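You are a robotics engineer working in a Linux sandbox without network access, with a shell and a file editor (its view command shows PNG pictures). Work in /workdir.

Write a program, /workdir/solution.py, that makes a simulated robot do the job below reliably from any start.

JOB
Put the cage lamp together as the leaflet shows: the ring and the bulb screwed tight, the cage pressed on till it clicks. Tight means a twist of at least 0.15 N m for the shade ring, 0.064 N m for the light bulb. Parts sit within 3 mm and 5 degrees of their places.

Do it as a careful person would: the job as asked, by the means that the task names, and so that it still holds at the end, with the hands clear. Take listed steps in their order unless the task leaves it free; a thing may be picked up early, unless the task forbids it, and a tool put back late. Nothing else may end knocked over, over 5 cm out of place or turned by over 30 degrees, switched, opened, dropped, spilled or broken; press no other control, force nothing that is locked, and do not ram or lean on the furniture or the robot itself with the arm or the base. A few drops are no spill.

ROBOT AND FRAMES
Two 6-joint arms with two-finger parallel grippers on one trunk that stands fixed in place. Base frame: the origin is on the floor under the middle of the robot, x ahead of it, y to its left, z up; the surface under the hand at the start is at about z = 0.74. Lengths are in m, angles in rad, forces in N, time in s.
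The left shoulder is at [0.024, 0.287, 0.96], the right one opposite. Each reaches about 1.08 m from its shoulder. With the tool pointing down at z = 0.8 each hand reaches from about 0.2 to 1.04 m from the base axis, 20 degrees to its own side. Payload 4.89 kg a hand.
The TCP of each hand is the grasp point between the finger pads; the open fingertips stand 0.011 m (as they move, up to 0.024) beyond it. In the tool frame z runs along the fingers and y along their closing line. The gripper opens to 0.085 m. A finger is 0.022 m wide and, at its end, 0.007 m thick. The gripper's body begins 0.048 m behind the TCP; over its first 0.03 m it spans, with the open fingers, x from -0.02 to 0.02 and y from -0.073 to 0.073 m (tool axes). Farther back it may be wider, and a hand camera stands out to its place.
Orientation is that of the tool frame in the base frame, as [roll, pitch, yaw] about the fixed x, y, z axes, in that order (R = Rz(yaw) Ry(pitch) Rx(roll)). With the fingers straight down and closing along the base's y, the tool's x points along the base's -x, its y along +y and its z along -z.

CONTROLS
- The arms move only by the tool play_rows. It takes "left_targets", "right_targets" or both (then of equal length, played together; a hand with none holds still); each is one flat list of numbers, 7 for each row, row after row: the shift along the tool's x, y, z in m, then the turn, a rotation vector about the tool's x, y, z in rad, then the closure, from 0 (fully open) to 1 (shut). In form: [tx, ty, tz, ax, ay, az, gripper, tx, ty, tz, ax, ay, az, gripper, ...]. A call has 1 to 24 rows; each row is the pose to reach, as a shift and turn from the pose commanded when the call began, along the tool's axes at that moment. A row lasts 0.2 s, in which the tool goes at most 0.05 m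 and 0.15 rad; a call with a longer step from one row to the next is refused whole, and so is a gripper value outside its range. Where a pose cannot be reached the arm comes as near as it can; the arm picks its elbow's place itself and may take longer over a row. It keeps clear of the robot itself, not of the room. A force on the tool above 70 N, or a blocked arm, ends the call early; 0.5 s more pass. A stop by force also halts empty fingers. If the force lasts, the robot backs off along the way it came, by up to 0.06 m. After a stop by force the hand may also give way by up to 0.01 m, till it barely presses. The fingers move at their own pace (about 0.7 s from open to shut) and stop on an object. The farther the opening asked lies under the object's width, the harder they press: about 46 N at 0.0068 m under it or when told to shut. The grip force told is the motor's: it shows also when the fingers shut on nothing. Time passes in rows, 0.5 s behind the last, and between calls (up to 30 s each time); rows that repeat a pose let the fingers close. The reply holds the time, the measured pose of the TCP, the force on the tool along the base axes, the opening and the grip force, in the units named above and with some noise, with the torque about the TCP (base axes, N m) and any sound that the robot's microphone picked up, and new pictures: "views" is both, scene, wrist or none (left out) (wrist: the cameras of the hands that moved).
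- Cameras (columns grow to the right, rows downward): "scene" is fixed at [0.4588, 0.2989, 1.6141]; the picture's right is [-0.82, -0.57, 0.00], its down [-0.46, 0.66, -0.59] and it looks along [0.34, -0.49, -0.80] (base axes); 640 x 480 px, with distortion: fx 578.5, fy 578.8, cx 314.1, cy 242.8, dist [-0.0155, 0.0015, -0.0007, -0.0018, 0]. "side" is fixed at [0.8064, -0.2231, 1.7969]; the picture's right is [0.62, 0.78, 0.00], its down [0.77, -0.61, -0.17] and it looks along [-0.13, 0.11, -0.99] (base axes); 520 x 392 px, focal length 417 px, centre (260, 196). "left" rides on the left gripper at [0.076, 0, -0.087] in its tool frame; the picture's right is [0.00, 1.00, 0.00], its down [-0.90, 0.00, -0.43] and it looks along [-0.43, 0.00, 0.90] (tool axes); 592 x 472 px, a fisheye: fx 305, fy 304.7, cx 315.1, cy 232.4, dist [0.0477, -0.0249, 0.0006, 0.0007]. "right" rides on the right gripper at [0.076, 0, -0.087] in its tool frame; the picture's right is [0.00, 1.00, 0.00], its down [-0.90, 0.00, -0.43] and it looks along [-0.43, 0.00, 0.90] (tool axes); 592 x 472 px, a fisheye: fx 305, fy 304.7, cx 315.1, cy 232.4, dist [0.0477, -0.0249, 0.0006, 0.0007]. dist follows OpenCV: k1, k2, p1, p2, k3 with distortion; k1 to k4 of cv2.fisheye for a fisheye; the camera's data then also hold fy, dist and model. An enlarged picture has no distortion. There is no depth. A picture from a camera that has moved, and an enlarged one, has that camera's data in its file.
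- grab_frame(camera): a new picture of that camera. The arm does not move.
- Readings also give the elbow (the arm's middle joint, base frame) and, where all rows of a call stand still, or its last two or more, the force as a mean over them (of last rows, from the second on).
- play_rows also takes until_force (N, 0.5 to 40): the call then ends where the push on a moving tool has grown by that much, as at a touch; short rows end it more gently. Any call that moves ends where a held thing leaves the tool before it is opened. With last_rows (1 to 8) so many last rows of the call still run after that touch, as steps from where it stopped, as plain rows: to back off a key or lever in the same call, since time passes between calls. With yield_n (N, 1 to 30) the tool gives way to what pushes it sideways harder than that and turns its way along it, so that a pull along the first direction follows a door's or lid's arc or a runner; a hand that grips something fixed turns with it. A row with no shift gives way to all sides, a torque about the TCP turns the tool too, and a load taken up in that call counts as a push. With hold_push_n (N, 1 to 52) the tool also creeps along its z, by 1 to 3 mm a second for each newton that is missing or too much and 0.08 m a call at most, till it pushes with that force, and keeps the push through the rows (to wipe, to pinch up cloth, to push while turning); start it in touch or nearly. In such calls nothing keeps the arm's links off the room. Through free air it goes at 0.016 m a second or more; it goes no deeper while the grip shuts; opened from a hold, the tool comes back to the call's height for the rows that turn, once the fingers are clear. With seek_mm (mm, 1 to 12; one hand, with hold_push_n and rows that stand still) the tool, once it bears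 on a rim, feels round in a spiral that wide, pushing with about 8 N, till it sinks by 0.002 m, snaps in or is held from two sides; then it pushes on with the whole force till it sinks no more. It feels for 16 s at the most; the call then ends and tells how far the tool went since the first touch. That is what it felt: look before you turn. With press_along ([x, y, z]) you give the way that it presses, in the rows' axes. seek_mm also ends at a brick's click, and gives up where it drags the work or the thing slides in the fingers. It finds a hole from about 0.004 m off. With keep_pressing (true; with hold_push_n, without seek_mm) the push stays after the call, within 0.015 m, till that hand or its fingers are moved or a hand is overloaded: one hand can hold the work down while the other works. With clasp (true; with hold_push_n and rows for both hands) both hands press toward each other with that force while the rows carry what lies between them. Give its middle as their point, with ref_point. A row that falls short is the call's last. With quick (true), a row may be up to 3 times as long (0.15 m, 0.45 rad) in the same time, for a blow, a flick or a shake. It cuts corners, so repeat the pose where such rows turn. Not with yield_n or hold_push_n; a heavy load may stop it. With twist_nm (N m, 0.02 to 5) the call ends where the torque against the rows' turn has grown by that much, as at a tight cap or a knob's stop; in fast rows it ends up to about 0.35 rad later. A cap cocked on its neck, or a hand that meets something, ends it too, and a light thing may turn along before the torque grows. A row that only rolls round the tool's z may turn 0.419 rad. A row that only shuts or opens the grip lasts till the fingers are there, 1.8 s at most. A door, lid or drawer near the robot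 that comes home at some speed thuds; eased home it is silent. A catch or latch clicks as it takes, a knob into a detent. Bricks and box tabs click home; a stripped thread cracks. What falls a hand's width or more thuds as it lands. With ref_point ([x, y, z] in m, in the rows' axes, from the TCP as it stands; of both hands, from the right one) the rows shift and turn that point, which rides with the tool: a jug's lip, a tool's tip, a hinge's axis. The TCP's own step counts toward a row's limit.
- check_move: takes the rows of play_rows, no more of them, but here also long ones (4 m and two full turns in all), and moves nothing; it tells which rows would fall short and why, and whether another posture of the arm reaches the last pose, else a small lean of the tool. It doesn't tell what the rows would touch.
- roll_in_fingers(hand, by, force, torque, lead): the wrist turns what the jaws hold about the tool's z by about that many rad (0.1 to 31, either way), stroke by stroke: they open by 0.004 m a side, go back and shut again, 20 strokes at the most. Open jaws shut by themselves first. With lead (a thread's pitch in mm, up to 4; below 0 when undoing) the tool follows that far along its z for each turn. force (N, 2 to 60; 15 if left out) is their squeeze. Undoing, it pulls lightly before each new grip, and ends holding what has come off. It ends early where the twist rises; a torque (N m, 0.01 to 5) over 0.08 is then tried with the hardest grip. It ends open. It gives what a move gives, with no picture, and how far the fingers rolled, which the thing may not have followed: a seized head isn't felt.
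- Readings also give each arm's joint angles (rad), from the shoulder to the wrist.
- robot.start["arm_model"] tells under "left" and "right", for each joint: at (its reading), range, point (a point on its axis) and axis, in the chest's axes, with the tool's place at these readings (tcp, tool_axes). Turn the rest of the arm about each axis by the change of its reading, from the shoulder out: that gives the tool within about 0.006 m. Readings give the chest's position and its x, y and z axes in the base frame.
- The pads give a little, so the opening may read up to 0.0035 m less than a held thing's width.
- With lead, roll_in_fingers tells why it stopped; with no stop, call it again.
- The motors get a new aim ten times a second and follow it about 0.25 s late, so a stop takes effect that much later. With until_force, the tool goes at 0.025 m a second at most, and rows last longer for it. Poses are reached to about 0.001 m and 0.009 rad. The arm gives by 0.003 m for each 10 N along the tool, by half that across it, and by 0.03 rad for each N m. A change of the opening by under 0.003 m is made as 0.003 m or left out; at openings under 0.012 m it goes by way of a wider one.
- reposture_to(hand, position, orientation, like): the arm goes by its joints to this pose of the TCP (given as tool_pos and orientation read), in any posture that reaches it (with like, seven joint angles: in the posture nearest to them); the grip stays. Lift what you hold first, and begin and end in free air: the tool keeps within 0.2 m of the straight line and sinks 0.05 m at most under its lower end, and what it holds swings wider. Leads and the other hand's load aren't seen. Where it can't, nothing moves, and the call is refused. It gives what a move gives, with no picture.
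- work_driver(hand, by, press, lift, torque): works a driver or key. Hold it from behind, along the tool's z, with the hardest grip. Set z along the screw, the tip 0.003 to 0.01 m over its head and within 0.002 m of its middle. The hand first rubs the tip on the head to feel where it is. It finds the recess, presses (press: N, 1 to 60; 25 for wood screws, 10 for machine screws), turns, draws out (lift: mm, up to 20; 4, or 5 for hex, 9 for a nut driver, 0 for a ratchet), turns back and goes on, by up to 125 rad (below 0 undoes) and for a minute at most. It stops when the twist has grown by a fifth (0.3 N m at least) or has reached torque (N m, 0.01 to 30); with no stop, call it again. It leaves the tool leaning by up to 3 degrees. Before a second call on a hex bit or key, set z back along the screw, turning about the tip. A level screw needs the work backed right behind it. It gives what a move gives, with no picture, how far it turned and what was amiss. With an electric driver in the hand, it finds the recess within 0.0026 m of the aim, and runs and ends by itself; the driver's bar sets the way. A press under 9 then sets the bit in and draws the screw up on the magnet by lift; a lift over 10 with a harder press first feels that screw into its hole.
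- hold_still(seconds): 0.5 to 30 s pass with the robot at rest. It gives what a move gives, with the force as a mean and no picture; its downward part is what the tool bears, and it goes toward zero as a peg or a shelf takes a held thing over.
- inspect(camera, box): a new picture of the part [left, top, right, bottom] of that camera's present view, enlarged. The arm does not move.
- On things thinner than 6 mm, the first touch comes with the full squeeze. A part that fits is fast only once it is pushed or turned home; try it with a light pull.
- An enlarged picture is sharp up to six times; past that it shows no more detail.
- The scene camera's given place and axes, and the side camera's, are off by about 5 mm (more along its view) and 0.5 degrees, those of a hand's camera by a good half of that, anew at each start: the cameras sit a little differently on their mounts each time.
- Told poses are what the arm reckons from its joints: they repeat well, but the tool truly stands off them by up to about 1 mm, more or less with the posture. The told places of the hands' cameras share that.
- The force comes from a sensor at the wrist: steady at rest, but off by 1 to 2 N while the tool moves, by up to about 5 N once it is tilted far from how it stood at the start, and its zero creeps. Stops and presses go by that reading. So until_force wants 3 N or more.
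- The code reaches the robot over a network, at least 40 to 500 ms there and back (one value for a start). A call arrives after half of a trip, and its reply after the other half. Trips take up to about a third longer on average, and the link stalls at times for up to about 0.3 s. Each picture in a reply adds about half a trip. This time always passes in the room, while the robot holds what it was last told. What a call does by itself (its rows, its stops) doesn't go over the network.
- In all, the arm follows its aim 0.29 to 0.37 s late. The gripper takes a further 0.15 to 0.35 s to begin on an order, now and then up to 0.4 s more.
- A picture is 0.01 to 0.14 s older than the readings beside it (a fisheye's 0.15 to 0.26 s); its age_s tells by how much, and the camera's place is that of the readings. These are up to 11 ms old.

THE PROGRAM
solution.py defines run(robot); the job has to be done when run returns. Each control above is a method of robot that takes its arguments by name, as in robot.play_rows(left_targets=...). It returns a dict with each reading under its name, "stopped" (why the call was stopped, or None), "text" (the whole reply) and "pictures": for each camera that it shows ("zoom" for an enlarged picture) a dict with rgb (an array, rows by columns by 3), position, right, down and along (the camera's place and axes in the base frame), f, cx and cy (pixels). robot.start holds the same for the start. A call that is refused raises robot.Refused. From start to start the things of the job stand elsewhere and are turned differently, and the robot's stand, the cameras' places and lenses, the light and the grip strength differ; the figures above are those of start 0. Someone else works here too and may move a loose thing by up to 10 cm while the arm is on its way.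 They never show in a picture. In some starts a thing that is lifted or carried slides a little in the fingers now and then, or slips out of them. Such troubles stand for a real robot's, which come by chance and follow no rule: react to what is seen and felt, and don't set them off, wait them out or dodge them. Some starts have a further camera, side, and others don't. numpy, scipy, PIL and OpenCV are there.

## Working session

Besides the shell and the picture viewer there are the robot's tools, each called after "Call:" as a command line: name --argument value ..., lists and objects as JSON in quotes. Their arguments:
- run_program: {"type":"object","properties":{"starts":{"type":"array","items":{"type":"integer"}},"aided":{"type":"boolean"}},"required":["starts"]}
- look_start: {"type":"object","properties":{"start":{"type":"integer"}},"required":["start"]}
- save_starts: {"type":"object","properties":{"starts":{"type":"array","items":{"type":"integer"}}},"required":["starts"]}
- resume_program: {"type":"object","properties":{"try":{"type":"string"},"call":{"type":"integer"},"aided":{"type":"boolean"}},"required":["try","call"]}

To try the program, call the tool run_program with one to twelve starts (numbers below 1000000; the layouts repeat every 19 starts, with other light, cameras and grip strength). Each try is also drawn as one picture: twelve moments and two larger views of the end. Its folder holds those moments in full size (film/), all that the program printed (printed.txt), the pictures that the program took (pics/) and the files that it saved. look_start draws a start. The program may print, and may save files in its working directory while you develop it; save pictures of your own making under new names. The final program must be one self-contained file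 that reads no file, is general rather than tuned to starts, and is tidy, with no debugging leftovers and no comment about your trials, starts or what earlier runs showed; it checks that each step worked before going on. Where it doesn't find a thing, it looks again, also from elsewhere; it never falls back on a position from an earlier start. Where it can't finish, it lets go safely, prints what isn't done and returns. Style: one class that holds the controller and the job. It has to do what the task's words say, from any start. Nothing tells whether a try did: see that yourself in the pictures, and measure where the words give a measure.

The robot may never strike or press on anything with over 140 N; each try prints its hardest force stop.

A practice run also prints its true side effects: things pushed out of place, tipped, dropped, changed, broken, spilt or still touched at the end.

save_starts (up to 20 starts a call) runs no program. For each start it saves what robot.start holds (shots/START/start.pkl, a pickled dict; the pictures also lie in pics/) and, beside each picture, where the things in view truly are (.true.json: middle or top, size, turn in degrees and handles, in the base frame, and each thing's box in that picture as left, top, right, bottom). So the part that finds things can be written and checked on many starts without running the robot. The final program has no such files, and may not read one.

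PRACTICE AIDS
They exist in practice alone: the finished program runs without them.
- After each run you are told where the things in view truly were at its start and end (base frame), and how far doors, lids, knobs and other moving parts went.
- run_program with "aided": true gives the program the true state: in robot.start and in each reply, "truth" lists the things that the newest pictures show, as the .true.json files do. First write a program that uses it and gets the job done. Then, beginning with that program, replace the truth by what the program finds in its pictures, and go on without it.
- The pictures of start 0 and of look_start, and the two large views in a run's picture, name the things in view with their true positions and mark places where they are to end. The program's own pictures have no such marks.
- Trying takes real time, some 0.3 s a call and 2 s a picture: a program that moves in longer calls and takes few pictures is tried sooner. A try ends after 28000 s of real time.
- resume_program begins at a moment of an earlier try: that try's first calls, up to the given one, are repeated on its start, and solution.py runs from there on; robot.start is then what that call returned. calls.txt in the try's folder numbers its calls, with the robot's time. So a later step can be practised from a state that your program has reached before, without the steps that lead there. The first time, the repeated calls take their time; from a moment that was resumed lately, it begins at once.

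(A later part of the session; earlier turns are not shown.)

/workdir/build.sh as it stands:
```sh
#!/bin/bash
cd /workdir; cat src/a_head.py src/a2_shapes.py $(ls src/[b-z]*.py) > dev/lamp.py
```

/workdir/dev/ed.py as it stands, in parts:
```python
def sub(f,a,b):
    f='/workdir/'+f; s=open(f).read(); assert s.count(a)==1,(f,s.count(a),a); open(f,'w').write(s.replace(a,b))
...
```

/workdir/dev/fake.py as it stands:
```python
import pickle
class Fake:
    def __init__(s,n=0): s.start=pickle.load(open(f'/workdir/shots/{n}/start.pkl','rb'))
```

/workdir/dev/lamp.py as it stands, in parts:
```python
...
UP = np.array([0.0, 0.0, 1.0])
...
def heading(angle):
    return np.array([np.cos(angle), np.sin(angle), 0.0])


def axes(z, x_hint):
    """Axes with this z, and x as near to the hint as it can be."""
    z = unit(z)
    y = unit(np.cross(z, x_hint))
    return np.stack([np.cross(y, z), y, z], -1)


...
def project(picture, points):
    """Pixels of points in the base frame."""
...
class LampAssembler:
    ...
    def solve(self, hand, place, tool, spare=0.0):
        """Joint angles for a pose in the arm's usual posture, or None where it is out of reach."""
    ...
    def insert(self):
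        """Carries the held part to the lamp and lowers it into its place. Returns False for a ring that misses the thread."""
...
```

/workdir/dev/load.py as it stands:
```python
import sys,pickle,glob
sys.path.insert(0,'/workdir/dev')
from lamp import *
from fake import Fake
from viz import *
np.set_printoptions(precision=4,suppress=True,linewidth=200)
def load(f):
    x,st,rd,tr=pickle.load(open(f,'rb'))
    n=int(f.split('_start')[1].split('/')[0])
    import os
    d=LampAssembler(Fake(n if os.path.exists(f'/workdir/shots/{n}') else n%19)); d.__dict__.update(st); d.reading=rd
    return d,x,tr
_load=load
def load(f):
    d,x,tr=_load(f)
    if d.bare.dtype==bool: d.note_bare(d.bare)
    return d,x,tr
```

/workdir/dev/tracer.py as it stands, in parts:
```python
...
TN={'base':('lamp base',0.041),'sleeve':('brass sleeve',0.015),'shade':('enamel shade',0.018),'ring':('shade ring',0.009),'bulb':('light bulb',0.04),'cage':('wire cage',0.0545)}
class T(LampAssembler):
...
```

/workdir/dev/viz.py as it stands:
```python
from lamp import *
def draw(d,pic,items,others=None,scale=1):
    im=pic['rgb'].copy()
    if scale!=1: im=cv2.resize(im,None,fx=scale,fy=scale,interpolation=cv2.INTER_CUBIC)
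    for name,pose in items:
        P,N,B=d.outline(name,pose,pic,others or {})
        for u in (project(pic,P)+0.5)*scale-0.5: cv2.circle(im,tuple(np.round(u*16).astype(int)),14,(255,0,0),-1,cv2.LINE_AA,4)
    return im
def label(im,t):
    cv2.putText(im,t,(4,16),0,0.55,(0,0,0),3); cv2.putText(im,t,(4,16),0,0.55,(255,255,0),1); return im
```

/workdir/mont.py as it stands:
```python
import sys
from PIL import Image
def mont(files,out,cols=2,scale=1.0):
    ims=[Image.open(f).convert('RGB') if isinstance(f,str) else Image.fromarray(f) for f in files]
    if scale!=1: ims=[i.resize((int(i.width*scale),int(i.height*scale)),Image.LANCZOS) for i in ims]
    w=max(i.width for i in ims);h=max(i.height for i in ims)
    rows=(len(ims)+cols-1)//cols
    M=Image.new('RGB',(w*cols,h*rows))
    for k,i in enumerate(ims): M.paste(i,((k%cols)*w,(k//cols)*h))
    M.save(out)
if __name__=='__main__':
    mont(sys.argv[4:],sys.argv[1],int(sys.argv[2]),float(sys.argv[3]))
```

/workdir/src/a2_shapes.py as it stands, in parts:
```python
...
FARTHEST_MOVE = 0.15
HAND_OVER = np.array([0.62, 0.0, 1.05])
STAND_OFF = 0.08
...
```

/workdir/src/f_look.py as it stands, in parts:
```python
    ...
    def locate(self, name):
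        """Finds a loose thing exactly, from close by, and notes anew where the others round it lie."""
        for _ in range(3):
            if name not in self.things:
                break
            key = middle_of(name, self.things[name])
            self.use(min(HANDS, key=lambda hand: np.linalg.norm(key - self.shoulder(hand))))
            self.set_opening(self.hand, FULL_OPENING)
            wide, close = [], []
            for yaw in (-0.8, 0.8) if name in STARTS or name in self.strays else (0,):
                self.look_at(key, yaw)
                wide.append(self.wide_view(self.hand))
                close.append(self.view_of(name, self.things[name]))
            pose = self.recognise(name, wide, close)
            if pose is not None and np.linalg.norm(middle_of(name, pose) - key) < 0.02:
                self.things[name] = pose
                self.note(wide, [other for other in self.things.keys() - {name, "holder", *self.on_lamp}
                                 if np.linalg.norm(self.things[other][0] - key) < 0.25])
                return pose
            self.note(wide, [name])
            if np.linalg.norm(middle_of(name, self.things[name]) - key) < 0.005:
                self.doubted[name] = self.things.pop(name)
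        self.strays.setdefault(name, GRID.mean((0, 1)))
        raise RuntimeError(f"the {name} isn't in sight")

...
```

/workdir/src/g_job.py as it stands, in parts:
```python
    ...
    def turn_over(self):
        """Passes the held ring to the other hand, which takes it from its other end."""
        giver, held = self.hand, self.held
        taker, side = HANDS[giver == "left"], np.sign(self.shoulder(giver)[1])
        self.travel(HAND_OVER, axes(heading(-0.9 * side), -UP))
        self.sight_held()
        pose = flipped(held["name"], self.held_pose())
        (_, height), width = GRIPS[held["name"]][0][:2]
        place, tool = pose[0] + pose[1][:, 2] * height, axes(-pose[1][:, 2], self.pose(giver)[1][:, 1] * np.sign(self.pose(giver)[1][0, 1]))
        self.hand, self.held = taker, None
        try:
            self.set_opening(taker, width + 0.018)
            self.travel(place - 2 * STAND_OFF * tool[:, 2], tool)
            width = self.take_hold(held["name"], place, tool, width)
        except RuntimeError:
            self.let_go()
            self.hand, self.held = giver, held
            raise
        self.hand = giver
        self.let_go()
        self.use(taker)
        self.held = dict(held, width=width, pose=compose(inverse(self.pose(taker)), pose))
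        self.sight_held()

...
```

```bash
cd /workdir; cat > /tmp/e.py <<'E'
import sys; sys.path.insert(0,'/workdir/dev'); sys.path.insert(0,'/workdir')
from load import *
from tracer import TN
from mont import mont
ims=[]
for f in [sorted(glob.glob('runs/023_start5/08*_rec_bulb.pkl'))[0],'runs/019_start24/0410_rec_bulb.pkl']:
    d,(name,a,k),tr=load(f); T=tr[TN[name][0]]; print(f,{n:p[0].round(3) for n,p in d.things.items()},tr.get('bulb board'))
    p=a[0][0]
    u=project(p,np.array(T['centre']))
    im=draw(d,p,[(n,q) for n,q in d.things.items() if n in('holder','cage')],scale=2)
    ims+= [cv2.getRectSubPix(im,(400,400),tuple(map(float,2*u))),cv2.resize(a[1][1]['rgb'][:,60:-60],(400,400))]
mont(ims,'v/a.png',4,0.75)
E
python /tmp/e.py; grep -E "holder" runs/023_start5/trace.txt | head -5; grep holder runs/019_start24/trace.txt | head -3;  grep -B5 -m1 "met something" runs/019_start24/trace.txt | cut -c1-220
cat > /tmp/g.py <<'E'
import sys; sys.path.insert(0,'/workdir/dev')
from load import *
d,x,tr=load('runs/022_start2/0519_rec_ring.pkl')
f=lambda j: None if j is None else j.round(1)
for P in ([.62,0,1.05],[.55,0,1.05],[.5,0,1.05]):
  for a in (0.9,1.05,1.2):
    s=-1; z=heading(-a*s); A=axes(z,-UP); B=axes(-z,A[:,1]*np.sign(A[0,1]))
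    print(P,a,f(d.solve('right',np.array(P),A)),f(d.solve('left',P+0.03*z,B)),f(d.solve('left',P+0.11*z,B)),f(d.solve('left',P+0.19*z,B)))
E
python /tmp/g.py
```

```text
runs/023_start5/0820_rec_bulb.pkl {'base': array([0.764, 0.002, 0.739]), 'sleeve': array([0.764, 0.002, 0.763]), 'shade': array([0.764, 0.002, 0.793]), 'holder': array([ 0.828, -0.22 ,  0.747]), 'bulb': array([ 0.807, -0.253,  0.756]), 'cage': array([ 0.946, -0.22 ,  0.793]), 'ring': array([0.764, 0.002, 0.796])} {'name': 'bulb board', 'centre': [0.83, -0.22, 0.752], 'size': [0.11, 0.29, 0.024], 'yaw': -90.0, 'tilt': 0, 'foot_top_z': [0.74, 0.764]}
runs/019_start24/0410_rec_bulb.pkl {'holder': array([ 0.825, -0.221,  0.745]), 'bulb': array([ 0.809, -0.254,  0.753]), 'cage': array([ 0.964, -0.223,  0.774]), 'base': array([0.768, 0.002, 0.739]), 'sleeve': array([0.768, 0.002, 0.763]), 'shade': array([0.768, 0.002, 0.793]), 'ring': array([0.768, 0.002, 0.797])} {'name': 'bulb board', 'centre': [0.83, -0.22, 0.752], 'size': [0.11, 0.29, 0.024], 'yaw': -90.0, 'tilt': 0, 'foot_top_z': [0.74, 0.764]}
   8.7 #6    recognise holder 0.92/0.65/1 (array([ 0.83 , -0.218,  0.746]), '')
 198.6 #93    recognise holder 0.93/0.65/1 (array([ 0.829, -0.22 ,  0.747]), '')
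 342.7 #164    recognise holder 0.94/0.65/1 (array([ 0.829, -0.22 ,  0.747]), '')
 493.7 #237    recognise holder 0.94/0.65/1 (array([ 0.829, -0.22 ,  0.747]), '')
 556.6 #260    recognise holder 0.94/0.66/1 (array([ 0.828, -0.22 ,  0.747]), '')
   8.1 #6    recognise holder 0.92/0.63/1 (array([ 0.825, -0.221,  0.745]), '')
 438.2 #233    recognise holder 0.91/0.62/1 (array([ 0.829, -0.221,  0.745]), '')
 410.3 #217      grip bulb ('right', 'cost 3.37', 'direct', False, 'w', 0.046, 0.064, 'z', array([ 0.14,  0.03, -0.99]), 'x', array([-0.99, -0.04, -0.14]), 'lean 1.50') 0.4s
 417.6 #221      refit bulb 0.64 d [-0.6 -0.2  0.8] 0.6 err [ 0.9 -0.3 -0.3] tilt 78.5/78
 420.8 #223      refit bulb 0.64 d [-0.5  0.2  0.9] 0.7 err [ 0.4 -0.1  0.1] tilt 79.2/78
 424.9 #225       stop: ['stopped in row 9 (right hand): the force on the tool changed by as much as was asked; the commanded pose now l'] [0.8612, -0.2525, 0.7774] [0.0, 0.0, -0.2] 0.0 0.0645 None
 424.9 #225      hold 0.0645 [0.0, 0.0, -0.2]
 424.9 #225     !! pick the fingers met something on their way to the bulb
[0.62, 0, 1.05] 0.9 [0.2 0.7 0.  2.  4.2 0.9 0. ] [0.1 1.  0.  0.7 0.1 0.6 1.6] [ 0.   1.2  0.   0.4 -0.   0.7  1.6] None
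[0.62, 0, 1.05] 1.05 [0.2 0.7 0.  1.9 4.2 0.7 0. ] [0.1 0.9 0.  0.9 0.2 0.4 1.6] [-0.   0.9  0.   0.8  0.2  0.5  1.6] [-0.1  1.1  0.   0.5  0.   0.6  1.6]
[0.62, 0, 1.05] 1.2 [ 0.1  0.7  0.   1.8  4.1  0.5 -0. ] [0.  0.8 0.  1.1 0.3 0.3 1.6] [-0.1  0.8  0.   1.1  0.3  0.4  1.6] [-0.2  0.9  0.   0.9  0.2  0.5  1.6]
[0.55, 0, 1.05] 0.9 [0.3 0.6 0.  2.2 4.3 0.9 0. ] [0.1 0.8 0.  1.1 0.3 0.6 1.6] [0.  0.9 0.  0.9 0.2 0.7 1.6] [-0.1  1.   0.   0.6  0.1  0.7  1.6]
[0.55, 0, 1.05] 1.05 [0.2 0.6 0.  2.1 4.3 0.7 0. ] [0.1 0.7 0.  1.2 0.4 0.4 1.6] [-0.   0.7  0.   1.1  0.3  0.6  1.6] [-0.1  0.8  0.   1.   0.2  0.6  1.6]
[0.55, 0, 1.05] 1.2 [0.1 0.6 0.  2.  4.3 0.5 0. ] [0.1 0.6 0.  1.4 0.4 0.3 1.6] [-0.1  0.6  0.   1.3  0.4  0.4  1.6] [-0.2  0.7  0.   1.3  0.4  0.6  1.6]
[0.5, 0, 1.05] 0.9 [0.3 0.5 0.  2.3 4.4 1.  0. ] [0.1 0.7 0.  1.3 0.4 0.6 1.6] [0.  0.7 0.  1.1 0.3 0.7 1.6] [-0.1  0.8  0.   1.   0.2  0.7  1.6]
[0.5, 0, 1.05] 1.05 [0.2 0.6 0.  2.2 4.4 0.7 0. ] [0.1 0.6 0.  1.4 0.4 0.4 1.6] [-0.   0.6  0.   1.3  0.4  0.6  1.6] [-0.1  0.7  0.   1.2  0.4  0.7  1.6]
[0.5, 0, 1.05] 1.2 [0.2 0.6 0.  2.2 4.3 0.5 0. ] [0.1 0.5 0.  1.6 0.5 0.3 1.6] [-0.1  0.5  0.   1.5  0.5  0.4  1.6] [-0.2  0.6  0.   1.5  0.4  0.6  1.6]
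```

View /workdir/v/a.png

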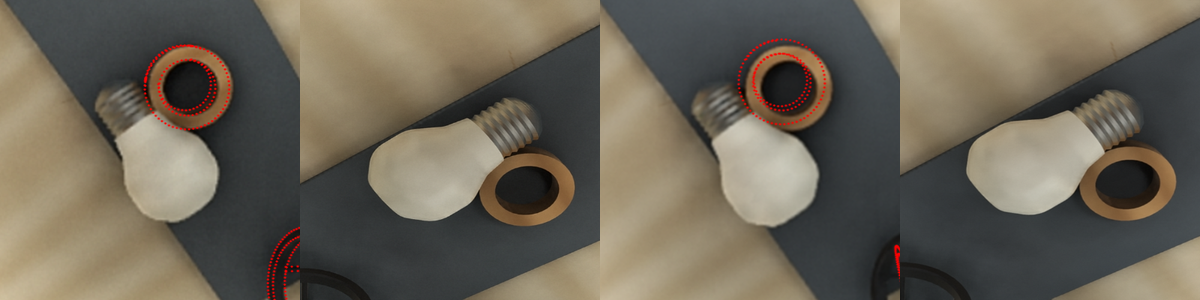

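```bash
cd /workdir; PYTHONPATH=dev python - <<'E'
from ed import *
sub('src/g_job.py','heading(-0.9 * side)','heading(-side)')
sub('src/a2_shapes.py','[0.62, 0.0, 1.05]','[0.52, 0.0, 1.05]')
sub('src/f_look.py','{name, "holder", *self.on_lamp}','{name, *self.on_lamp}')
E
./build.sh; sed "s/^PARTS=.*/PARTS=[]; FLIP=1/" dev/dropper.py > solution.py
```

```text
(no output)
```

Call:
run_program --starts '[5,10]' --aided true

```text
start 5: the program ran to its end; ended at 1072 s after 468 calls; force stops 0; side effects: none; picture: runs/024_start5/film.png
truly, at the start (base frame, m): lamp base middle [0.868, 0.038, 0.781], turned 33.0 degrees; brass sleeve middle [0.772, 0.305, 0.761], turned -6.0 degrees; enamel shade middle [0.901, 0.286, 0.764], turned -175.0 degrees; shade ring middle [0.704, -0.254, 0.755], turned -121.0 degrees; light bulb middle [0.845, -0.253, 0.765], turned 135.0 degrees; wire cage middle [0.982, -0.187, 0.774], turned 127.0 degrees; bulb board middle [0.83, -0.22, 0.752], turned -90.0 degrees; shade board middle [0.814, 0.298, 0.743], turned -88.0 degrees
truly, at the end (base frame, m): lamp base middle [0.764, 0.002, 0.781], turned 32.0 degrees; brass sleeve middle [0.764, 0.002, 0.779], turned -8.0 degrees; enamel shade middle [0.764, 0.002, 0.812], turned 81.0 degrees; shade ring middle [0.764, 0.002, 0.806], turned -86.0 degrees; light bulb middle [0.764, 0.002, 0.838], turned -151.0 degrees; wire cage middle [0.764, 0.002, 0.852], turned 119.0 degrees; shade board middle [0.814, 0.298, 0.743], turned -88.0 degrees; bulb board middle [0.83, -0.22, 0.752], turned -90.0 degrees
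The lamp is put together.

start 10: the program ran to its end; ended at 840 s after 412 calls; force stops 0; side effects: none; picture: runs/024_start10/film.png
truly, at the start (base frame, m): lamp base middle [0.777, 0.061, 0.781], turned 78.0 degrees; brass sleeve middle [0.691, 0.278, 0.761], turned -63.0 degrees; enamel shade middle [0.818, 0.269, 0.764], turned -101.0 degrees; shade ring middle [0.667, -0.269, 0.755], turned -64.0 degrees; light bulb middle [0.853, -0.28, 0.761], turned 4.0 degrees; wire cage middle [0.896, -0.179, 0.776], turned -145.0 degrees; shade board middle [0.774, 0.278, 0.743], turned -101.0 degrees; bulb board middle [0.78, -0.22, 0.752], turned -90.0 degrees
truly, at the end (base frame, m): lamp base middle [0.74, 0.043, 0.781], turned 80.0 degrees; brass sleeve middle [0.74, 0.043, 0.779], turned -61.0 degrees; enamel shade middle [0.74, 0.043, 0.812], turned 155.0 degrees; shade ring middle [0.74, 0.043, 0.806], turned -8.0 degrees; light bulb middle [0.74, 0.043, 0.838], turned -164.0 degrees; wire cage middle [0.74, 0.043, 0.852], turned 120.0 degrees; shade board middle [0.774, 0.278, 0.743], turned -101.0 degrees; bulb board middle [0.78, -0.22, 0.752], turned -90.0 degrees
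The lamp is put together.
```

```bash
cd /workdir; awk '/screw ring/{f=1} /screw bulb/{exit} f' runs/024_start10/trace.txt | grep -E "turn_over|insert|hold|refit|stop" | cut -c1-120 | sed -n 4,32p; grep -c . runs/024_start10/trace.txt; awk '/screw ring/{f=1} /screw bulb/{exit} f' runs/024_start10/trace.txt | grep twist | tail -2
```

```text
 260.2 #144      hold 0.054 [-0.8, -0.1, 4.0]
 262.2 #146      refit ring 0.50 d [ 0.7  0.9 -0.5] 0.5 err [-0.  -0.1 -0.2] tilt 1.7/1
 262.2 #146    turn_over
 266.8 #148      refit ring 0.51 d [-1.  -0.5 -0.4] 0.1 err [-0.3  0.8 -0.6] tilt 90.0/89
 291.8 #157      hold 0.054 [2.0, -1.2, 4.8]
 299.6 #161      refit ring 0.47 d [ 1.4 -1.   0.4] 1.9 err [ 1.2 -1.4  0.6] tilt 91.5/89
 299.6 #161    insert
 310.0 #166      refit ring 0.56 d [0.6 0.4 0.8] 0.6 err [ 1.4 -0.8  0.2] tilt 0.5/179
 318.2 #170    turn_over
 328.1 #174      refit ring 0.45 d [0.1 0.8 0.7] 0.6 err [-0.1  1.1 -0.1] tilt 90.7/90
 353.1 #183      hold 0.054 [0.1, 0.6, 2.1]
 361.1 #187      refit ring 0.45 d [ 0.7 -1.1 -0.6] 1.3 err [ 0.7  0.1 -0.8] tilt 89.9/90
 361.1 #187    insert
 371.2 #192      refit ring 0.52 d [-0.9  0.5 -1.2] 0.8 err [-0.   0.2 -0.4] tilt 0.9/1
 373.4 #195      refit ring 0.52 d [-0.1 -0.3 -0.5] 0.0 err [-0.2  0.8 -0.6] tilt 0.2/2
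 381.1 #199       stop: ['stopped in row 14 (right hand): the force on the tool changed by as much as was asked; the com
 384.6 #202      refit ring 0.70 d [0.7 0.1 1.4] 0.4 err [-0.5  1.1  0.5] tilt 0.4/0
 391.6 #206     refit ring 0.66 d [-0.4 -0.3 -0.2] 0.5 err [-1.1  0.4 -0.2] tilt 0.5/0
 406.7 #213    hold 0.0532 [-0.1, -0.3, 0.7]
 438.8 #225    hold 0.054 [-0.5, 0.1, 0.6]
 474.2 #237    hold 0.0532 [-0.1, 0.5, 0.2]
 506.8 #249    hold 0.054 [-0.8, -0.2, 0.8]
 518.6 #252     stop: ['stopped in row 12 (right hand): the torque grew by the amount asked; the commanded pose is now t
 526.8 #258     refit ring 0.68 d [-0.3  0.2  1.6] 0.4 err [-1.  -0.2  0.4] tilt 0.4/0
199
 521.5 #254    twist 0.28 j7 0.20 z 0.8231 [-2.3, -3.2, 11.9]
 522.9 #255    twist 0.58 j7 0.22 z 0.8229 [-2.1, -1.0, 11.5]
```

```bash
cd /workdir && ls -la . src dev && cat build.sh && wc -l src/* dev/lamp.py
```

```text
.:
total 56
drwxr-xr-x  9 agent agent 4096 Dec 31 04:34 .
drwxr-xr-x 22 root  root  4096 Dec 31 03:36 ..
-rwxr-xr-x  1 agent agent   94 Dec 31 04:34 build.sh
drwxr-xr-x  3 agent agent 4096 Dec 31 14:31 dev
-rwxr-xr-x  1 agent agent  207 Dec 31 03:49 last.sh
-rw-r--r--  1 agent agent  583 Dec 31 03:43 mont.py
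drwxr-xr-x  2 agent agent 4096 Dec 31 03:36 pics
drwxr-xr-x 99 agent agent 4096 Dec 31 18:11 runs
drwxr-xr-x 21 agent agent 4096 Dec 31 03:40 shots
-rw-r--r--  1 agent agent 1339 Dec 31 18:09 solution.py
drwxr-xr-x  2 agent agent 4096 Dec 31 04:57 src
drwxr-xr-x  3 agent agent 4096 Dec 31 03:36 start0
-rw-r--r--  1 agent agent  574 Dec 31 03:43 summ.py
drwxr-xr-x  2 agent agent 4096 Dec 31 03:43 v

dev:
total 168
drwxr-xr-x 3 agent agent  4096 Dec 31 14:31 .
drwxr-xr-x 9 agent agent  4096 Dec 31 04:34 ..
drwxr-xr-x 2 agent agent  4096 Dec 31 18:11 __pycache__
-rw-r--r-- 1 agent agent  9288 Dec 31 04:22 core0.py
-rw-r--r-- 1 agent agent   244 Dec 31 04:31 data.py
-rw-r--r-- 1 agent agent   106 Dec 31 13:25 driver.py
-rw-r--r-- 1 agent agent  1378 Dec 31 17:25 dropper.py
-rw-r--r-- 1 agent agent   269 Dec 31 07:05 ed.py
-rw-r--r-- 1 agent agent   115 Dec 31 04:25 fake.py
-rw-r--r-- 1 agent agent   908 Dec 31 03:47 io_.py
-rw-r--r-- 1 agent agent 80027 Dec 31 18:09 lamp.py
-rw-r--r-- 1 agent agent  3725 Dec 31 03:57 lib.py
-rw-r--r-- 1 agent agent   535 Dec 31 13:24 load.py
-rw-r--r-- 1 agent agent  3325 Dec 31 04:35 mounts.pkl
-rw-r--r-- 1 agent agent  6474 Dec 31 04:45 poses.pkl
-rw-r--r-- 1 agent agent  1888 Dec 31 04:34 rimmap.py
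-rwxr-xr-x 1 agent agent   383 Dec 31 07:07 tr.sh
-rw-r--r-- 1 agent agent  4289 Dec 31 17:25 tracer.py
-rw-r--r-- 1 agent agent   518 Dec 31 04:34 viz.py

src:
total 100
drwxr-xr-x 2 agent agent  4096 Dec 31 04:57 .
drwxr-xr-x 9 agent agent  4096 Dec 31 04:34 ..
-rw-r--r-- 1 agent agent 11294 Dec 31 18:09 a2_shapes.py
-rw-r--r-- 1 agent agent  2483 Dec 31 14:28 a_head.py
-rw-r--r-- 1 agent agent  9464 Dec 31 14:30 b_motion.py
-rw-r--r-- 1 agent agent  9903 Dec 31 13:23 c_fit.py
-rw-r--r-- 1 agent agent 14584 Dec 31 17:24 d_find.py
-rw-r--r-- 1 agent agent 11287 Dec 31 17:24 e_plan.py
-rw-r--r-- 1 agent agent  7691 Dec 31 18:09 f_look.py
-rw-r--r-- 1 agent agent 13321 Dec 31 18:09 g_job.py
#!/bin/bash
cd /workdir; cat src/a_head.py src/a2_shapes.py $(ls src/[b-z]*.py) > dev/lamp.py
   203 src/a2_shapes.py
    74 src/a_head.py
   188 src/b_motion.py
   155 src/c_fit.py
   224 src/d_find.py
   175 src/e_plan.py
   152 src/f_look.py
   277 src/g_job.py
  1448 dev/lamp.py
  2896 total
```

```bash
cd /workdir && cat src/a_head.py src/a2_shapes.py src/b_motion.py
```

```text
"""Assembles the cage lamp: base, sleeve, shade, ring, bulb and cage, in the leaflet's order."""
import cv2
import numpy as np
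from scipy.ndimage import gaussian_filter1d
from scipy.optimize import least_squares
from scipy.spatial.transform import Rotation, Slerp
from scipy.special import expit

UP = np.array([0.0, 0.0, 1.0])
HANDS = ("left", "right")
FULL_OPENING = 0.085
SHARES = np.linspace(0, 1, 25)
GRID_STEP = 0.004
GRID = np.stack(np.meshgrid(np.arange(0.55, 1.15, GRID_STEP), np.arange(-0.7, 0.7, GRID_STEP), 0.0, indexing="ij"), -1)[:, :, 0]
CAMERA_PLACE = np.array([0.076, 0.0, -0.087])


def unit(v):
    v = np.asarray(v, float)
    return v / (np.linalg.norm(v, axis=-1, keepdims=True) + 1e-12)


def turn(vector):
    return Rotation.from_rotvec(vector).as_matrix()


def turn_between(a, b):
    """The shortest rotation that takes the direction a to b."""
    cross = np.cross(a, b)
    return turn(unit(cross) * np.arctan2(np.linalg.norm(cross), np.dot(a, b)))


def angle_between(a, b):
    return float(np.arccos(np.clip(np.dot(unit(a), unit(b)), -1, 1)))


def heading(angle):
    return np.array([np.cos(angle), np.sin(angle), 0.0])


def axes(z, x_hint):
    """Axes with this z, and x as near to the hint as it can be."""
    z = unit(z)
    y = unit(np.cross(z, x_hint))
    return np.stack([np.cross(y, z), y, z], -1)


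def pointing_down(yaw=0.0):
    """Tool axes with the fingers down; at yaw 0 the camera is on the robot's side."""
    return axes(-UP, -heading(yaw))


def project(picture, points):
    """Pixels of points in the base frame."""
    q = (points - picture["position"]) @ picture["axes"]
    if picture.get("model") == "fisheye":
        r = np.hypot(q[..., 0], q[..., 1]) + 1e-12
        t = np.arctan2(r, q[..., 2])
        scale = t * np.polyval([*picture["dist"][::-1], 1.0], t * t) / r
    else:
        scale = 1 / np.maximum(q[..., 2], 1e-3)
    return np.stack([picture["f"] * q[..., 0] * scale + picture["cx"],
                     picture.get("fy", picture["f"]) * q[..., 1] * scale + picture["cy"]], -1)


def sample(image, pixels):
    """Image values at an array of pixel places."""
    count = pixels.size // 2
    flat = np.zeros((count // 1024 + 1, 1024, 2), np.float32)
    flat.reshape(-1, 2)[:count] = pixels.reshape(-1, 2)
    values = cv2.remap(image, flat, None, cv2.INTER_LINEAR, borderMode=cv2.BORDER_REPLICATE)
    return values.reshape(-1, *image.shape[2:])[:count].reshape(pixels.shape[:-1] + image.shape[2:])




# Outlines (radius, height) of the round things, anticlockwise from the foot, in m.
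PROFILES = {
    "base": [[(0, 0), (0.0647, 0), (0.0647, 0.014), (0.05, 0.024), (0.0194, 0.024), (0.0194, 0.0805), (0.0179, 0.082),
              (0.0147, 0.082), (0.0137, 0.081), (0.0137, 0.058), (0, 0.058)]],
    "sleeve": [[(0.0206, 0), (0.0245, 0), (0.0245, 0.03), (0.0206, 0.03)]],
    "shade": [[(0.0205, 0), (0.035, 0), (0.078, 0.02), (0.078, 0.037), (0.0745, 0.037), (0.0745, 0.022),
               (0.035, 0.003), (0.0205, 0.003)]],
    "ring": [[(0.0199, 0), (0.0268, 0), (0.0268, 0.018), (0.0199, 0.018)]],
    "holder": [[(0.014, 0), (0.021, 0), (0.021, 0.018), (0.014, 0.018)]],
    "bulb": [[(0, 0), (0.005, 0), (0.0125, 0.0045), (0.0125, 0.0245), (0.013, 0.025), (0.0152, 0.035), (0.0222, 0.047),
              (0.0232, 0.052), (0.0232, 0.062), (0.0222, 0.067), (0.0195, 0.0715), (0.012, 0.0783), (0, 0.08)]],
    "cage": [[(0.028, 0), (0.0326, 0), (0.0326, 0.0093), (0.028, 0.0093)],
             [(0, 0.087), (0.0115, 0.087), (0.0115, 0.093), (0.009, 0.093), (0.009, 0.107), (0.007, 0.109), (0, 0.109)]],
}
HULLS = dict(PROFILES, cage=[[(0, 0), (0.0326, 0), (0.032, 0.065), (0.0245, 0.083), (0.009, 0.094), (0.009, 0.109), (0, 0.109)]])
CAGE_WIRE = [(0.0305, 0.009), (0.0305, 0.065), (0.023, 0.082), (0.0115, 0.0885)]
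CAGE_HOOP = (0.0305, 0.049)
WIRE_RADIUS = 0.0014
# Circles (radius, height) that show as sharp edges.
RIMS = {
    "base": [(0.0194, 0.0805), (0.0147, 0.082), (0.0194, 0.024), (0.0647, 0.0), (0.0647, 0.014)],
    "sleeve": PROFILES["sleeve"][0],
    "shade": [(0.0205, 0.003), (0.078, 0.037), (0.0745, 0.037), (0.078, 0.02)],
    "ring": PROFILES["ring"][0],
    "holder": PROFILES["holder"][0],
    "bulb": [(0.013, 0.025)],
    "cage": PROFILES["cage"][0] + [(0.009, 0.093), (0.0077, 0.108)],
}
MIDDLE = {"base": 0.082, "sleeve": 0.03, "shade": 0.003, "ring": 0.018, "holder": 0.018, "bulb": 0.057, "cage": 0.05}
# How a thing shows from above: the height of a key point on its axis, and level circles round that point
# (colour, radius, rise, weight) where a colour is expected or, with a negative weight, is not.
MARKS = {
    "base": (0.02, [("black", 0.055, 0, 0.6), ("black", 0.075, -0.02, -0.6), ("white", 0.0165, 0.062, 0.4)]),
    "sleeve": (0.03, [("brass", 0.0225, 0, 1), ("brass", 0.012, 0, -0.5), ("brass", 0.031, 0, -0.5)]),
    "shade": (0.037, [("green", 0.069, 0, 0.6), ("green", 0.035, -0.033, 0.4), ("green", 0.087, 0, -0.6),
                      ("green", 0.013, -0.034, -0.3)]),
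    "ring": (0.018, [("white", 0.0233, 0, 1), ("white", 0.009, 0, -0.7), ("white", 0.033, 0, -0.5)]),
    "holder": (0.018, [("wood", 0.0175, 0, 1), ("wood", 0.007, 0, -0.5), ("wood", 0.028, 0, -0.5)]),
    "bulb": (0.057, [("white", 0.006, 0, 0.5), ("white", 0.018, 0, 0.5), ("white", 0.03, 0, -0.7)]),
    "cage": (0.101, [("brass", 0.004, 0, 1), ("brass", 0.017, 0, -1)]),
}
# The ways a thing comes to rest: its tilt, and how high its key point then lies over the table.
RESTS = {
    "base": [(0, 0.02)], "sleeve": [(0, 0.034)], "shade": [(0, 0.041)], "ring": [(0, 0.022)], "holder": [(0, 0.024)],
    "bulb": [(1.36, 0.026), (0, 0.063)],
    "cage": [(1.5, 0.04), (1.76, 0.027), (2.02, 0.015), (0, 0.105)],
}
# How a part shows from any side: its colour, the height of a key point on its axis, and the radii round that point
# at which the colour is expected and is not.
BLOBS = {"sleeve": ("brass", 0.015, 0.019, 0.034), "shade": ("green", 0.02, 0.045, 0.088), "ring": ("white", 0.009, 0.021, 0.034),
         "bulb": ("white", 0.057, 0.015, 0.03), "cage": ("brass", 0.101, 0.004, 0.017)}
# Parts whose two ends are alike.
TUBES = ("sleeve", "ring")
LEAST_WORTH = {"base": 0.45, "sleeve": 0.45, "shade": 0.5, "ring": 0.5, "holder": 0.5, "bulb": 1.0, "cage": 1.2}
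LEAST_STRAY_WORTH = 0.8
LEAST_SCORE = {"base": 0.35, "sleeve": 0.35, "shade": 0.4, "ring": 0.35, "holder": 0.4, "bulb": 0.35, "cage": 0.32}
LEAFLET_WIDTH = 0.42
SOCKET_TOP = 0.082
CAGE_TOP = 0.109
BOARD = 0.006
CELL = 0.00025


def distance_field(outlines):
    """Signed distance to the outlines over (height, radius), from 0.03 m below the foot."""
    inside = np.zeros((720, 480), np.uint8)
    for outline in outlines:
        cv2.fillPoly(inside, [np.round((np.array(outline) + [0, 0.03]) / CELL).astype(np.int32)], 1)
    return CELL * (cv2.distanceTransform(1 - inside, cv2.DIST_L2, 5) - cv2.distanceTransform(inside, cv2.DIST_L2, 5))


def circle(radius, height, angles):
    angles = np.asarray(angles)
    return np.stack(np.broadcast_arrays(radius * np.cos(angles), radius * np.sin(angles), height), -1)


def along(corners, spacing):
    """Evenly spread points on a broken line, and its direction at each."""
    corners = np.array(corners, float)
    lengths = np.r_[0, np.cumsum(np.linalg.norm(np.diff(corners, axis=0), axis=1))]
    marks = np.arange(spacing / 2, lengths[-1], spacing)
    leg = np.searchsorted(lengths, marks) - 1
    ways = unit(np.diff(corners, axis=0))[leg]
    return corners[leg] + ways * (marks - lengths[leg])[:, None], ways


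def cage_wires():
    """Points on the middle lines of the cage's wires, and the wires' directions."""
    lines = [[circle(r, h, k * np.pi / 3) for r, h in CAGE_WIRE] for k in range(6)]
    lines.append(circle(*CAGE_HOOP, np.arange(13) * np.pi / 6))
    points, ways = zip(*[along(line, 0.005) for line in lines])
    return np.vstack(points), np.vstack(ways)


def fingertip(opening):
    """How far the fingertips stand beyond the TCP."""
    return np.sqrt(0.0571 ** 2 - (opening / 2 - 0.005) ** 2) - 0.0329


def finger_sides(opening, z):
    """Inner and outer distance of a finger from the tool's axis at the heights z."""
    tip, half = fingertip(opening), opening / 2
    inner = np.interp(z, [-0.049, -0.048, tip - 0.04, tip], [0.0, 0.012, half, half])
    outer = np.interp(z, [-0.075, -0.048, tip - 0.035, tip], [0.073, half + 0.032, half + 0.016, half + 0.007])
    return inner, outer
# Heights over the base's foot: where a part meets the lamp, where it rests when let go, and where it belongs.
ENTRY = {"sleeve": 0.082, "shade": 0.082, "ring": 0.082, "bulb": 0.082, "cage": 0.075}
LOOSE = {"sleeve": 0.024, "shade": 0.054, "ring": 0.066, "bulb": 0.069, "cage": 0.0585}
SEAT = {"base": 0.0, "sleeve": 0.024, "shade": 0.054, "ring": 0.057, "bulb": 0.058, "cage": 0.057}
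# Heights at which a held part is lined up with the lamp.
HOVER = {"sleeve": [0.115], "shade": [0.09], "ring": [0.115], "bulb": [0.1], "cage": [0.15, 0.088]}
# The twist to screw to, in N m, with a margin over what counts as tight.
TWIST = {"ring": 0.32, "bulb": 0.17}
# Ways to hold a part: the point (radius, height) between the pads, the width there, the tool's leans from the
# part's axis, how far the TCP may stay behind the point, and a cost. Grips with a cost only serve to lay a part out anew.
GRIPS = {
    "base": [((0, 0.075), 0.0388, [0, 0.25], [0], 0)],
    "sleeve": [((0, 0.026), 0.049, [0], [0, 0.004, 0.008], 0),
               ((0, 0.015), 0.049, [0.3, 0.55, 0.7, 0.8, 2.34, 2.44], [0.011, 0.014], 0.5),
               ((0.0225, 0.036), 0.0039, [0, 0.3, 0.6], [0, 0.004], 1),
               ((0, 0.015), 0.049, np.arange(1.0, 2.2, 0.19), [0.005, 0.011], 3)],
    "shade": [((0.0763, 0.049), 0.0036, [0], [0, 0.003], 0)],
    "ring": [((0, 0.025), 0.0536, [0], [0, 0.003, 0.006], 0),
             ((0, 0.009), 0.0536, [0.3, 0.55, 0.7, 0.8, 2.34, 2.44], [0.013], 0.5),
             ((0.0233, 0.03), 0.0069, [0, 0.3, 0.6], [0, 0.004], 1),
             ((0, 0.009), 0.0536, np.arange(1.0, 2.2, 0.19), [0.005, 0.011], 3)],
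    "bulb": [((0, 0.057), 0.046, np.arange(0, 2.1, 0.15), [0, 0.004, 0.008, 0.012], 0),
             ((0, 0.012), 0.026, np.arange(1.2, 2.0, 0.15), [0.01, 0.014, 0.018], 1)],
    "cage": [((0, 0.052), 0.0638, np.arange(0, 0.7, 0.15), [0.014], 0),
             ((0, 0.052), 0.0638, np.arange(0.75, 2.5, 0.12), [0, 0.005], 0),
             ((0, 0.008), 0.0652, np.arange(1.2, 2.5, 0.15), [0, 0.005], 1),
             ((0, 0.107), 0.018, np.arange(1.45, 1.9, 0.15), [0.005, 0.012], 2)],
}
# Turns about a thing's own axes from which a fit starts as well.
TILTS = np.array([(1, 0, 0), (-1, 0, 0), (0, 1, 0), (0, -1, 0)])
STARTS = {"cage": [(0, 0, -0.35), (0, 0, 0.35)], "ring": 0.2 * TILTS, "bulb": 0.25 * TILTS}
LYING = {"sleeve": np.pi / 2, "ring": np.pi / 2, "bulb": 1.36, "cage": 1.78}
# The ball that a close view shows: its middle's height on the axis, and its radius.
VIEW = {"base": (0.04, 0.085), "sleeve": (0.015, 0.045), "shade": (0.02, 0.095), "ring": (0.009, 0.045), "bulb": (0.042, 0.06),
        "cage": (0.052, 0.075)}
# Poses of the left hand for looking over the table (x, y, z, lean, yaw); the right hand's are their mirror images.
SURVEY_VIEWS = [(0.76, 0.27, 1.13, 0.15, 0), (0.86, 0.36, 1.03, 0.2, 0), (0.8, 0.15, 1.03, 0.2, 0.8), (0.66, 0.35, 1.05, 0, -0.8)]
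# Views of the socket for calibration: the tool's yaw, its distance, its lean and the way that it leans.
CALIBRATION_VIEWS = [(-2, 0.04, 0, 0), (-1.2, 0.13, 0, 0), (0, 0.04, 0, 0), (2, 0.04, 0, 0), (1.2, 0.13, 0, 0),
                     (0.6, 0.06, 0.6, 0.9), (-0.6, 0.06, 0.6, -0.9)]
MOST_LEAN = 1.0
FARTHEST_MOVE = 0.15
HAND_OVER = np.array([0.52, 0.0, 1.05])
STAND_OFF = 0.08
TRIES = 7


def hand_balls(opening):
    """Balls (x, y, z, radius) in the tool frame that cover the fingers, the gripper, its camera and the wrist."""
    tip = fingertip(opening)
    heights = np.r_[tip - np.array([0.002, 0.013, 0.025, 0.037]), -0.035, -0.05, -0.065]
    widths = np.interp(heights, [tip - 0.04, tip - 0.03], [0.018, 0.009])
    balls = [(x, side * y, z, 0.002) for z, half, inner, outer in zip(heights, widths, *finger_sides(opening, heights))
             for x in (-half, 0, half) for y in (inner + 0.002, outer - 0.002) for side in (-1, 1)]
    return np.array(balls + [(0.081, 0, -0.097, 0.026), (0.05, 0, -0.11, 0.015), (-0.045, 0, -0.095, 0.02),
                             (-0.045, 0, -0.12, 0.02), (0, 0, -0.105, 0.042), (0, 0, -0.145, 0.043),
                             (0, 0, -0.19, 0.045), (0, 0, -0.242, 0.06)])


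def part_balls(name, pose):
    """Small balls spread over a part's hull."""
    spots = np.vstack([HULLS[name][0], along(HULLS[name][0], 0.012)[0]])
    points = circle(spots[:, :1], spots[:, 1:], np.arange(16) * np.pi / 8).reshape(-1, 3) @ pose[1].T + pose[0]
    return np.c_[points, np.full(len(points), 0.001)]


def compose(outer, inner):
    return outer[0] + outer[1] @ inner[0], outer[1] @ inner[1]


def inverse(pose):
    return -pose[1].T @ pose[0], pose[1].T


def upright(rotation):
    return turn_between(rotation[:, 2], UP) @ rotation


def flipped(name, pose):
    """A tube's pose, with its other end taken for the foot."""
    return 2 * middle_of(name, pose) - pose[0], pose[1] @ turn([np.pi, 0, 0])


def middle_of(name, pose):
    return pose[0] + pose[1][:, 2] * VIEW[name][0]


def changed(name, pose, change):
    """A pose shifted, and turned about the thing's middle."""
    middle = pose[0] + pose[1][:, 2] * MIDDLE[name] + change[:3]
    rotation = turn(change[3:]) @ pose[1]
    return middle - rotation[:, 2] * MIDDLE[name], rotation


def starts(name, pose):
    return [pose] + [changed(name, pose, np.r_[0, 0, 0, pose[1] @ vector]) for vector in STARTS.get(name, [])]


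class LampAssembler:
    """The controller of both arms and their cameras, and the job."""

    def __init__(self, robot):
        self.robot = robot
        self.reading = robot.start
        self.model = robot.start["arm_model"]
        self.chest = np.array(robot.start["chest position"])
        self.lens = {hand: robot.start["pictures"][hand] for hand in HANDS}
        self.closure = {hand: 0.0 for hand in HANDS}
        self.mount = {hand: np.zeros(6) for hand in HANDS}
        self.solids = {name: distance_field(outlines) for name, outlines in PROFILES.items()}
        self.hulls = {name: distance_field(outlines) for name, outlines in HULLS.items()}
        self.wires = cage_wires()
        self.table = 0.74
        self.bare = np.zeros(GRID.shape[:2])
        self.leaflet = None
        self.things = {}
        self.doubted = {}
        self.strays = {}
        self.on_lamp = {"base": 0.0}
        self.hand = None
        self.held = None
        self.failed_grips = []
        self.clicked = False

    # ---------------------------------------------------------------- arms

    def call(self, control, **arguments):
        reply = getattr(self.robot, control)(**arguments)
        if "left_tool_pos" in reply:
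            self.reading = reply
        self.clicked |= any(sound in str(reply.get("heard")) for sound in ("snap", "click"))
        return reply

    def pose(self, hand):
        return (np.array(self.reading[hand + "_tool_pos"]),
                Rotation.from_euler("xyz", self.reading[hand + "_orientation"]).as_matrix())

    def joints(self, hand):
        return np.array(self.reading[hand + "_joint angles"])

    def shoulder(self, hand):
        return self.chest + self.model[hand]["point"][0]

    def outward(self, hand, place):
        """The level direction from an arm's shoulder to a place."""
        return unit((place - self.shoulder(hand)) * [1, 1, 0])

    def forward(self, hand, joints):
        """The tool's place and axes at these joint angles, its Jacobian and the joints' places."""
        arm = self.model[hand]
        points, lines = np.array(arm["point"]), np.array(arm["axis"])
        turns = turn(lines * (joints - arm["at"])[:, None])
        rotation, shift = np.eye(3), self.chest
        for k, point in enumerate(points.copy()):
            points[k], lines[k] = rotation @ point + shift, rotation @ lines[k]
            rotation = rotation @ turns[k]
            shift = points[k] - rotation @ point
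        place = rotation @ arm["tcp"] + shift
        jacobian = np.hstack([np.cross(lines, place - points), lines]).T
        return place, rotation @ np.array(arm["tool_axes"]).T, jacobian, points

    def solve(self, hand, place, tool, spare=0.0):
        """Joint angles for a pose in the arm's usual posture, or None where it is out of reach."""
        arm = self.model[hand]
        joints = np.array(arm["at"])
        if np.linalg.norm(place - 0.242 * tool[:, 2] - self.shoulder(hand)) > 0.93:
            return None
        for _ in range(30):
            at, now, jacobian, _ = self.forward(hand, joints)
            swing = turn_between(now[:, 2], tool[:, 2])
            miss = np.r_[place - at, Rotation.from_matrix(swing).as_rotvec()]
            rest = (swing @ now).T @ tool
            joints[6] += np.arctan2(rest[1, 0], rest[0, 0]) * np.sign(jacobian[3:, 6] @ now[:, 2])
            if np.abs(miss).max() < 1e-4:
                break
            change = jacobian.T @ np.linalg.solve(jacobian @ jacobian.T + 1e-5 * np.eye(6), miss)
            joints += change * min(1.0, 0.4 / np.abs(change).max())
        else:
            return None
        joints[6] = (joints[6] + np.pi) % (2 * np.pi) - np.pi
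        low, high = np.array(arm["range"]).T
        margin = np.array([0.05, 0.05, -1.0, 0.1, 0.05, 0.05, 0.03]) + spare
        return joints if np.all((joints > low + margin) & (joints < high - margin) | (low == high)) else None

    def play(self, hand, poses, **options):
        """Runs through poses in the base frame, one a row."""
        place, tool = self.pose(hand)
        for first in range(0, len(poses), 24):
            rows = []
            for at, to in poses[first:first + 24]:
                rows += [*(tool.T @ (at - place)), *Rotation.from_matrix(tool.T @ to).as_rotvec(), self.closure[hand]]
            reply = self.call("play_rows", **{hand + "_targets": [float(v) for v in rows]}, **options)
            if self.held and (reply[hand + "_width"] < self.held["width"] - 0.002 or "left the tool" in str(reply["stopped"])):
                self.check_hold()
            if reply["stopped"]:
                break
            place, tool = at, to
        return reply

    def check_hold(self):
        """Lets the fingers settle, and tells a part that has shifted in them from one that is gone."""
        self.held["width"] = self.call("hold_still", seconds=1.0)[self.hand + "_width"]
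        if self.held["width"] < 0.0012:
            name, self.held = self.held["name"], None
            self.strays[name] = self.pose(self.hand)[0]
            raise RuntimeError(f"the {name} has slipped from the fingers")

    def swing(self, hand, place, tool):
        """Tool axes on the way to a pose; a wide turn goes the way round that the wrist allows."""
        now = self.pose(hand)[1]
        direct = Rotation.from_matrix(now.T @ tool).as_rotvec()
        if np.linalg.norm(direct) < 0.3:
            return now @ turn(SHARES[:, None] * direct)
        first, last = self.joints(hand), self.solve(hand, place, tool)
        if last is None:
            raise RuntimeError(f"a pose is out of the {hand} hand's reach")
        return np.array([now] + [self.forward(hand, first + s * (last - first))[1] for s in SHARES[1:-1]] + [tool])

    def move(self, hand, place=None, tool=None, step=0.03, settle=2, **options):
        """Goes straight to a pose."""
        start, now = self.pose(hand)
        place = start if place is None else np.asarray(place, float)
        tool = now if tool is None else tool
        way = Rotation.from_matrix(self.swing(hand, place, tool))
        fastest = (way[:-1].inv() * way[1:]).magnitude().max() * (len(SHARES) - 1)
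        count = max(1, int(np.ceil(max(np.linalg.norm(place - start) / step, fastest / 0.13))))
        rows = np.arange(1, count + 1) / count
        poses = list(zip(start + rows[:, None] * (place - start), Slerp(SHARES, way)(rows).as_matrix()))
        return self.play(hand, poses + [(place, tool)] * settle, **options)

    def roll(self, hand, angle, pace, **options):
        """Turns the tool about its own axis, by pace in a row."""
        count = int(np.ceil(abs(angle) / pace))
        for first in range(0, count, 20):
            rows = [[0.0] * 5 + [float(k * angle / count), self.closure[hand]] for k in range(1, min(20, count - first) + 1)]
            reply = self.call("play_rows", **{hand + "_targets": sum(rows + rows[-1:] * 2, [])}, **options)
            if reply["stopped"]:
                break
        return reply

    def shift(self, hand, by, **options):
        return self.move(hand, self.pose(hand)[0] + by, **options)

    def set_opening(self, hand, opening):
        """Opens or shuts the fingers and returns the opening reached."""
        self.closure[hand] = float(np.clip(1 - opening / FULL_OPENING, 0, 1))
        self.call("play_rows", **{hand + "_targets": [0.0] * 6 + [self.closure[hand]]})
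        return self.reading[hand + "_width"]

    # ------------------------------------------------------------- cameras

    def mounted(self, picture, mount=None):
        """The picture with its camera's place and axes corrected for how it sits on its mount."""
        mount = self.mount[picture["hand"]] if mount is None else mount
        tool = picture["tool"]
        picture["position"] = picture["told_position"] + tool @ mount[:3]
        picture["axes"] = turn(tool @ mount[3:]) @ picture["told_axes"]
        return picture

    def picture(self, hand, raw):
        told = np.column_stack([raw["right"], raw["down"], raw["along"]])
        place, tool = self.pose(hand)
        return self.mounted(dict(raw, hand=hand, told_position=np.array(raw["position"]), told_axes=told,
                                 place=place, tool=tool, opening=self.reading[hand + "_width"]))

    def wide_view(self, hand):
        return self.picture(hand, self.call("grab_frame", camera=hand)["pictures"][hand])

    def camera_at(self, hand, place, tool):
        """The hand camera's data with the tool at this pose."""
        lens = self.lens[hand]
        start = Rotation.from_euler("xyz", self.robot.start[hand + "_orientation"]).as_matrix()
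        told = np.column_stack([lens["right"], lens["down"], lens["along"]])
        return dict(lens, position=place + tool @ CAMERA_PLACE, axes=tool @ start.T @ told)

    def close_view(self, hand, middle, radius):
        """An enlarged picture of the ball of this radius round a point."""
        camera = self.camera_at(hand, *self.pose(hand))
        height, width = camera["rgb"].shape[:2]
        size = np.array([width, height])
        half = np.clip(camera["f"] * radius / np.linalg.norm(middle - camera["position"]) / height, 0.085, 0.4) * size
        centre = np.clip(project(camera, middle), half, size - half)
        box = [int(round(v)) for v in np.r_[centre - half, centre + half]]
        return self.picture(hand, self.call("inspect", camera=hand, box=box)["pictures"]["zoom"])
```

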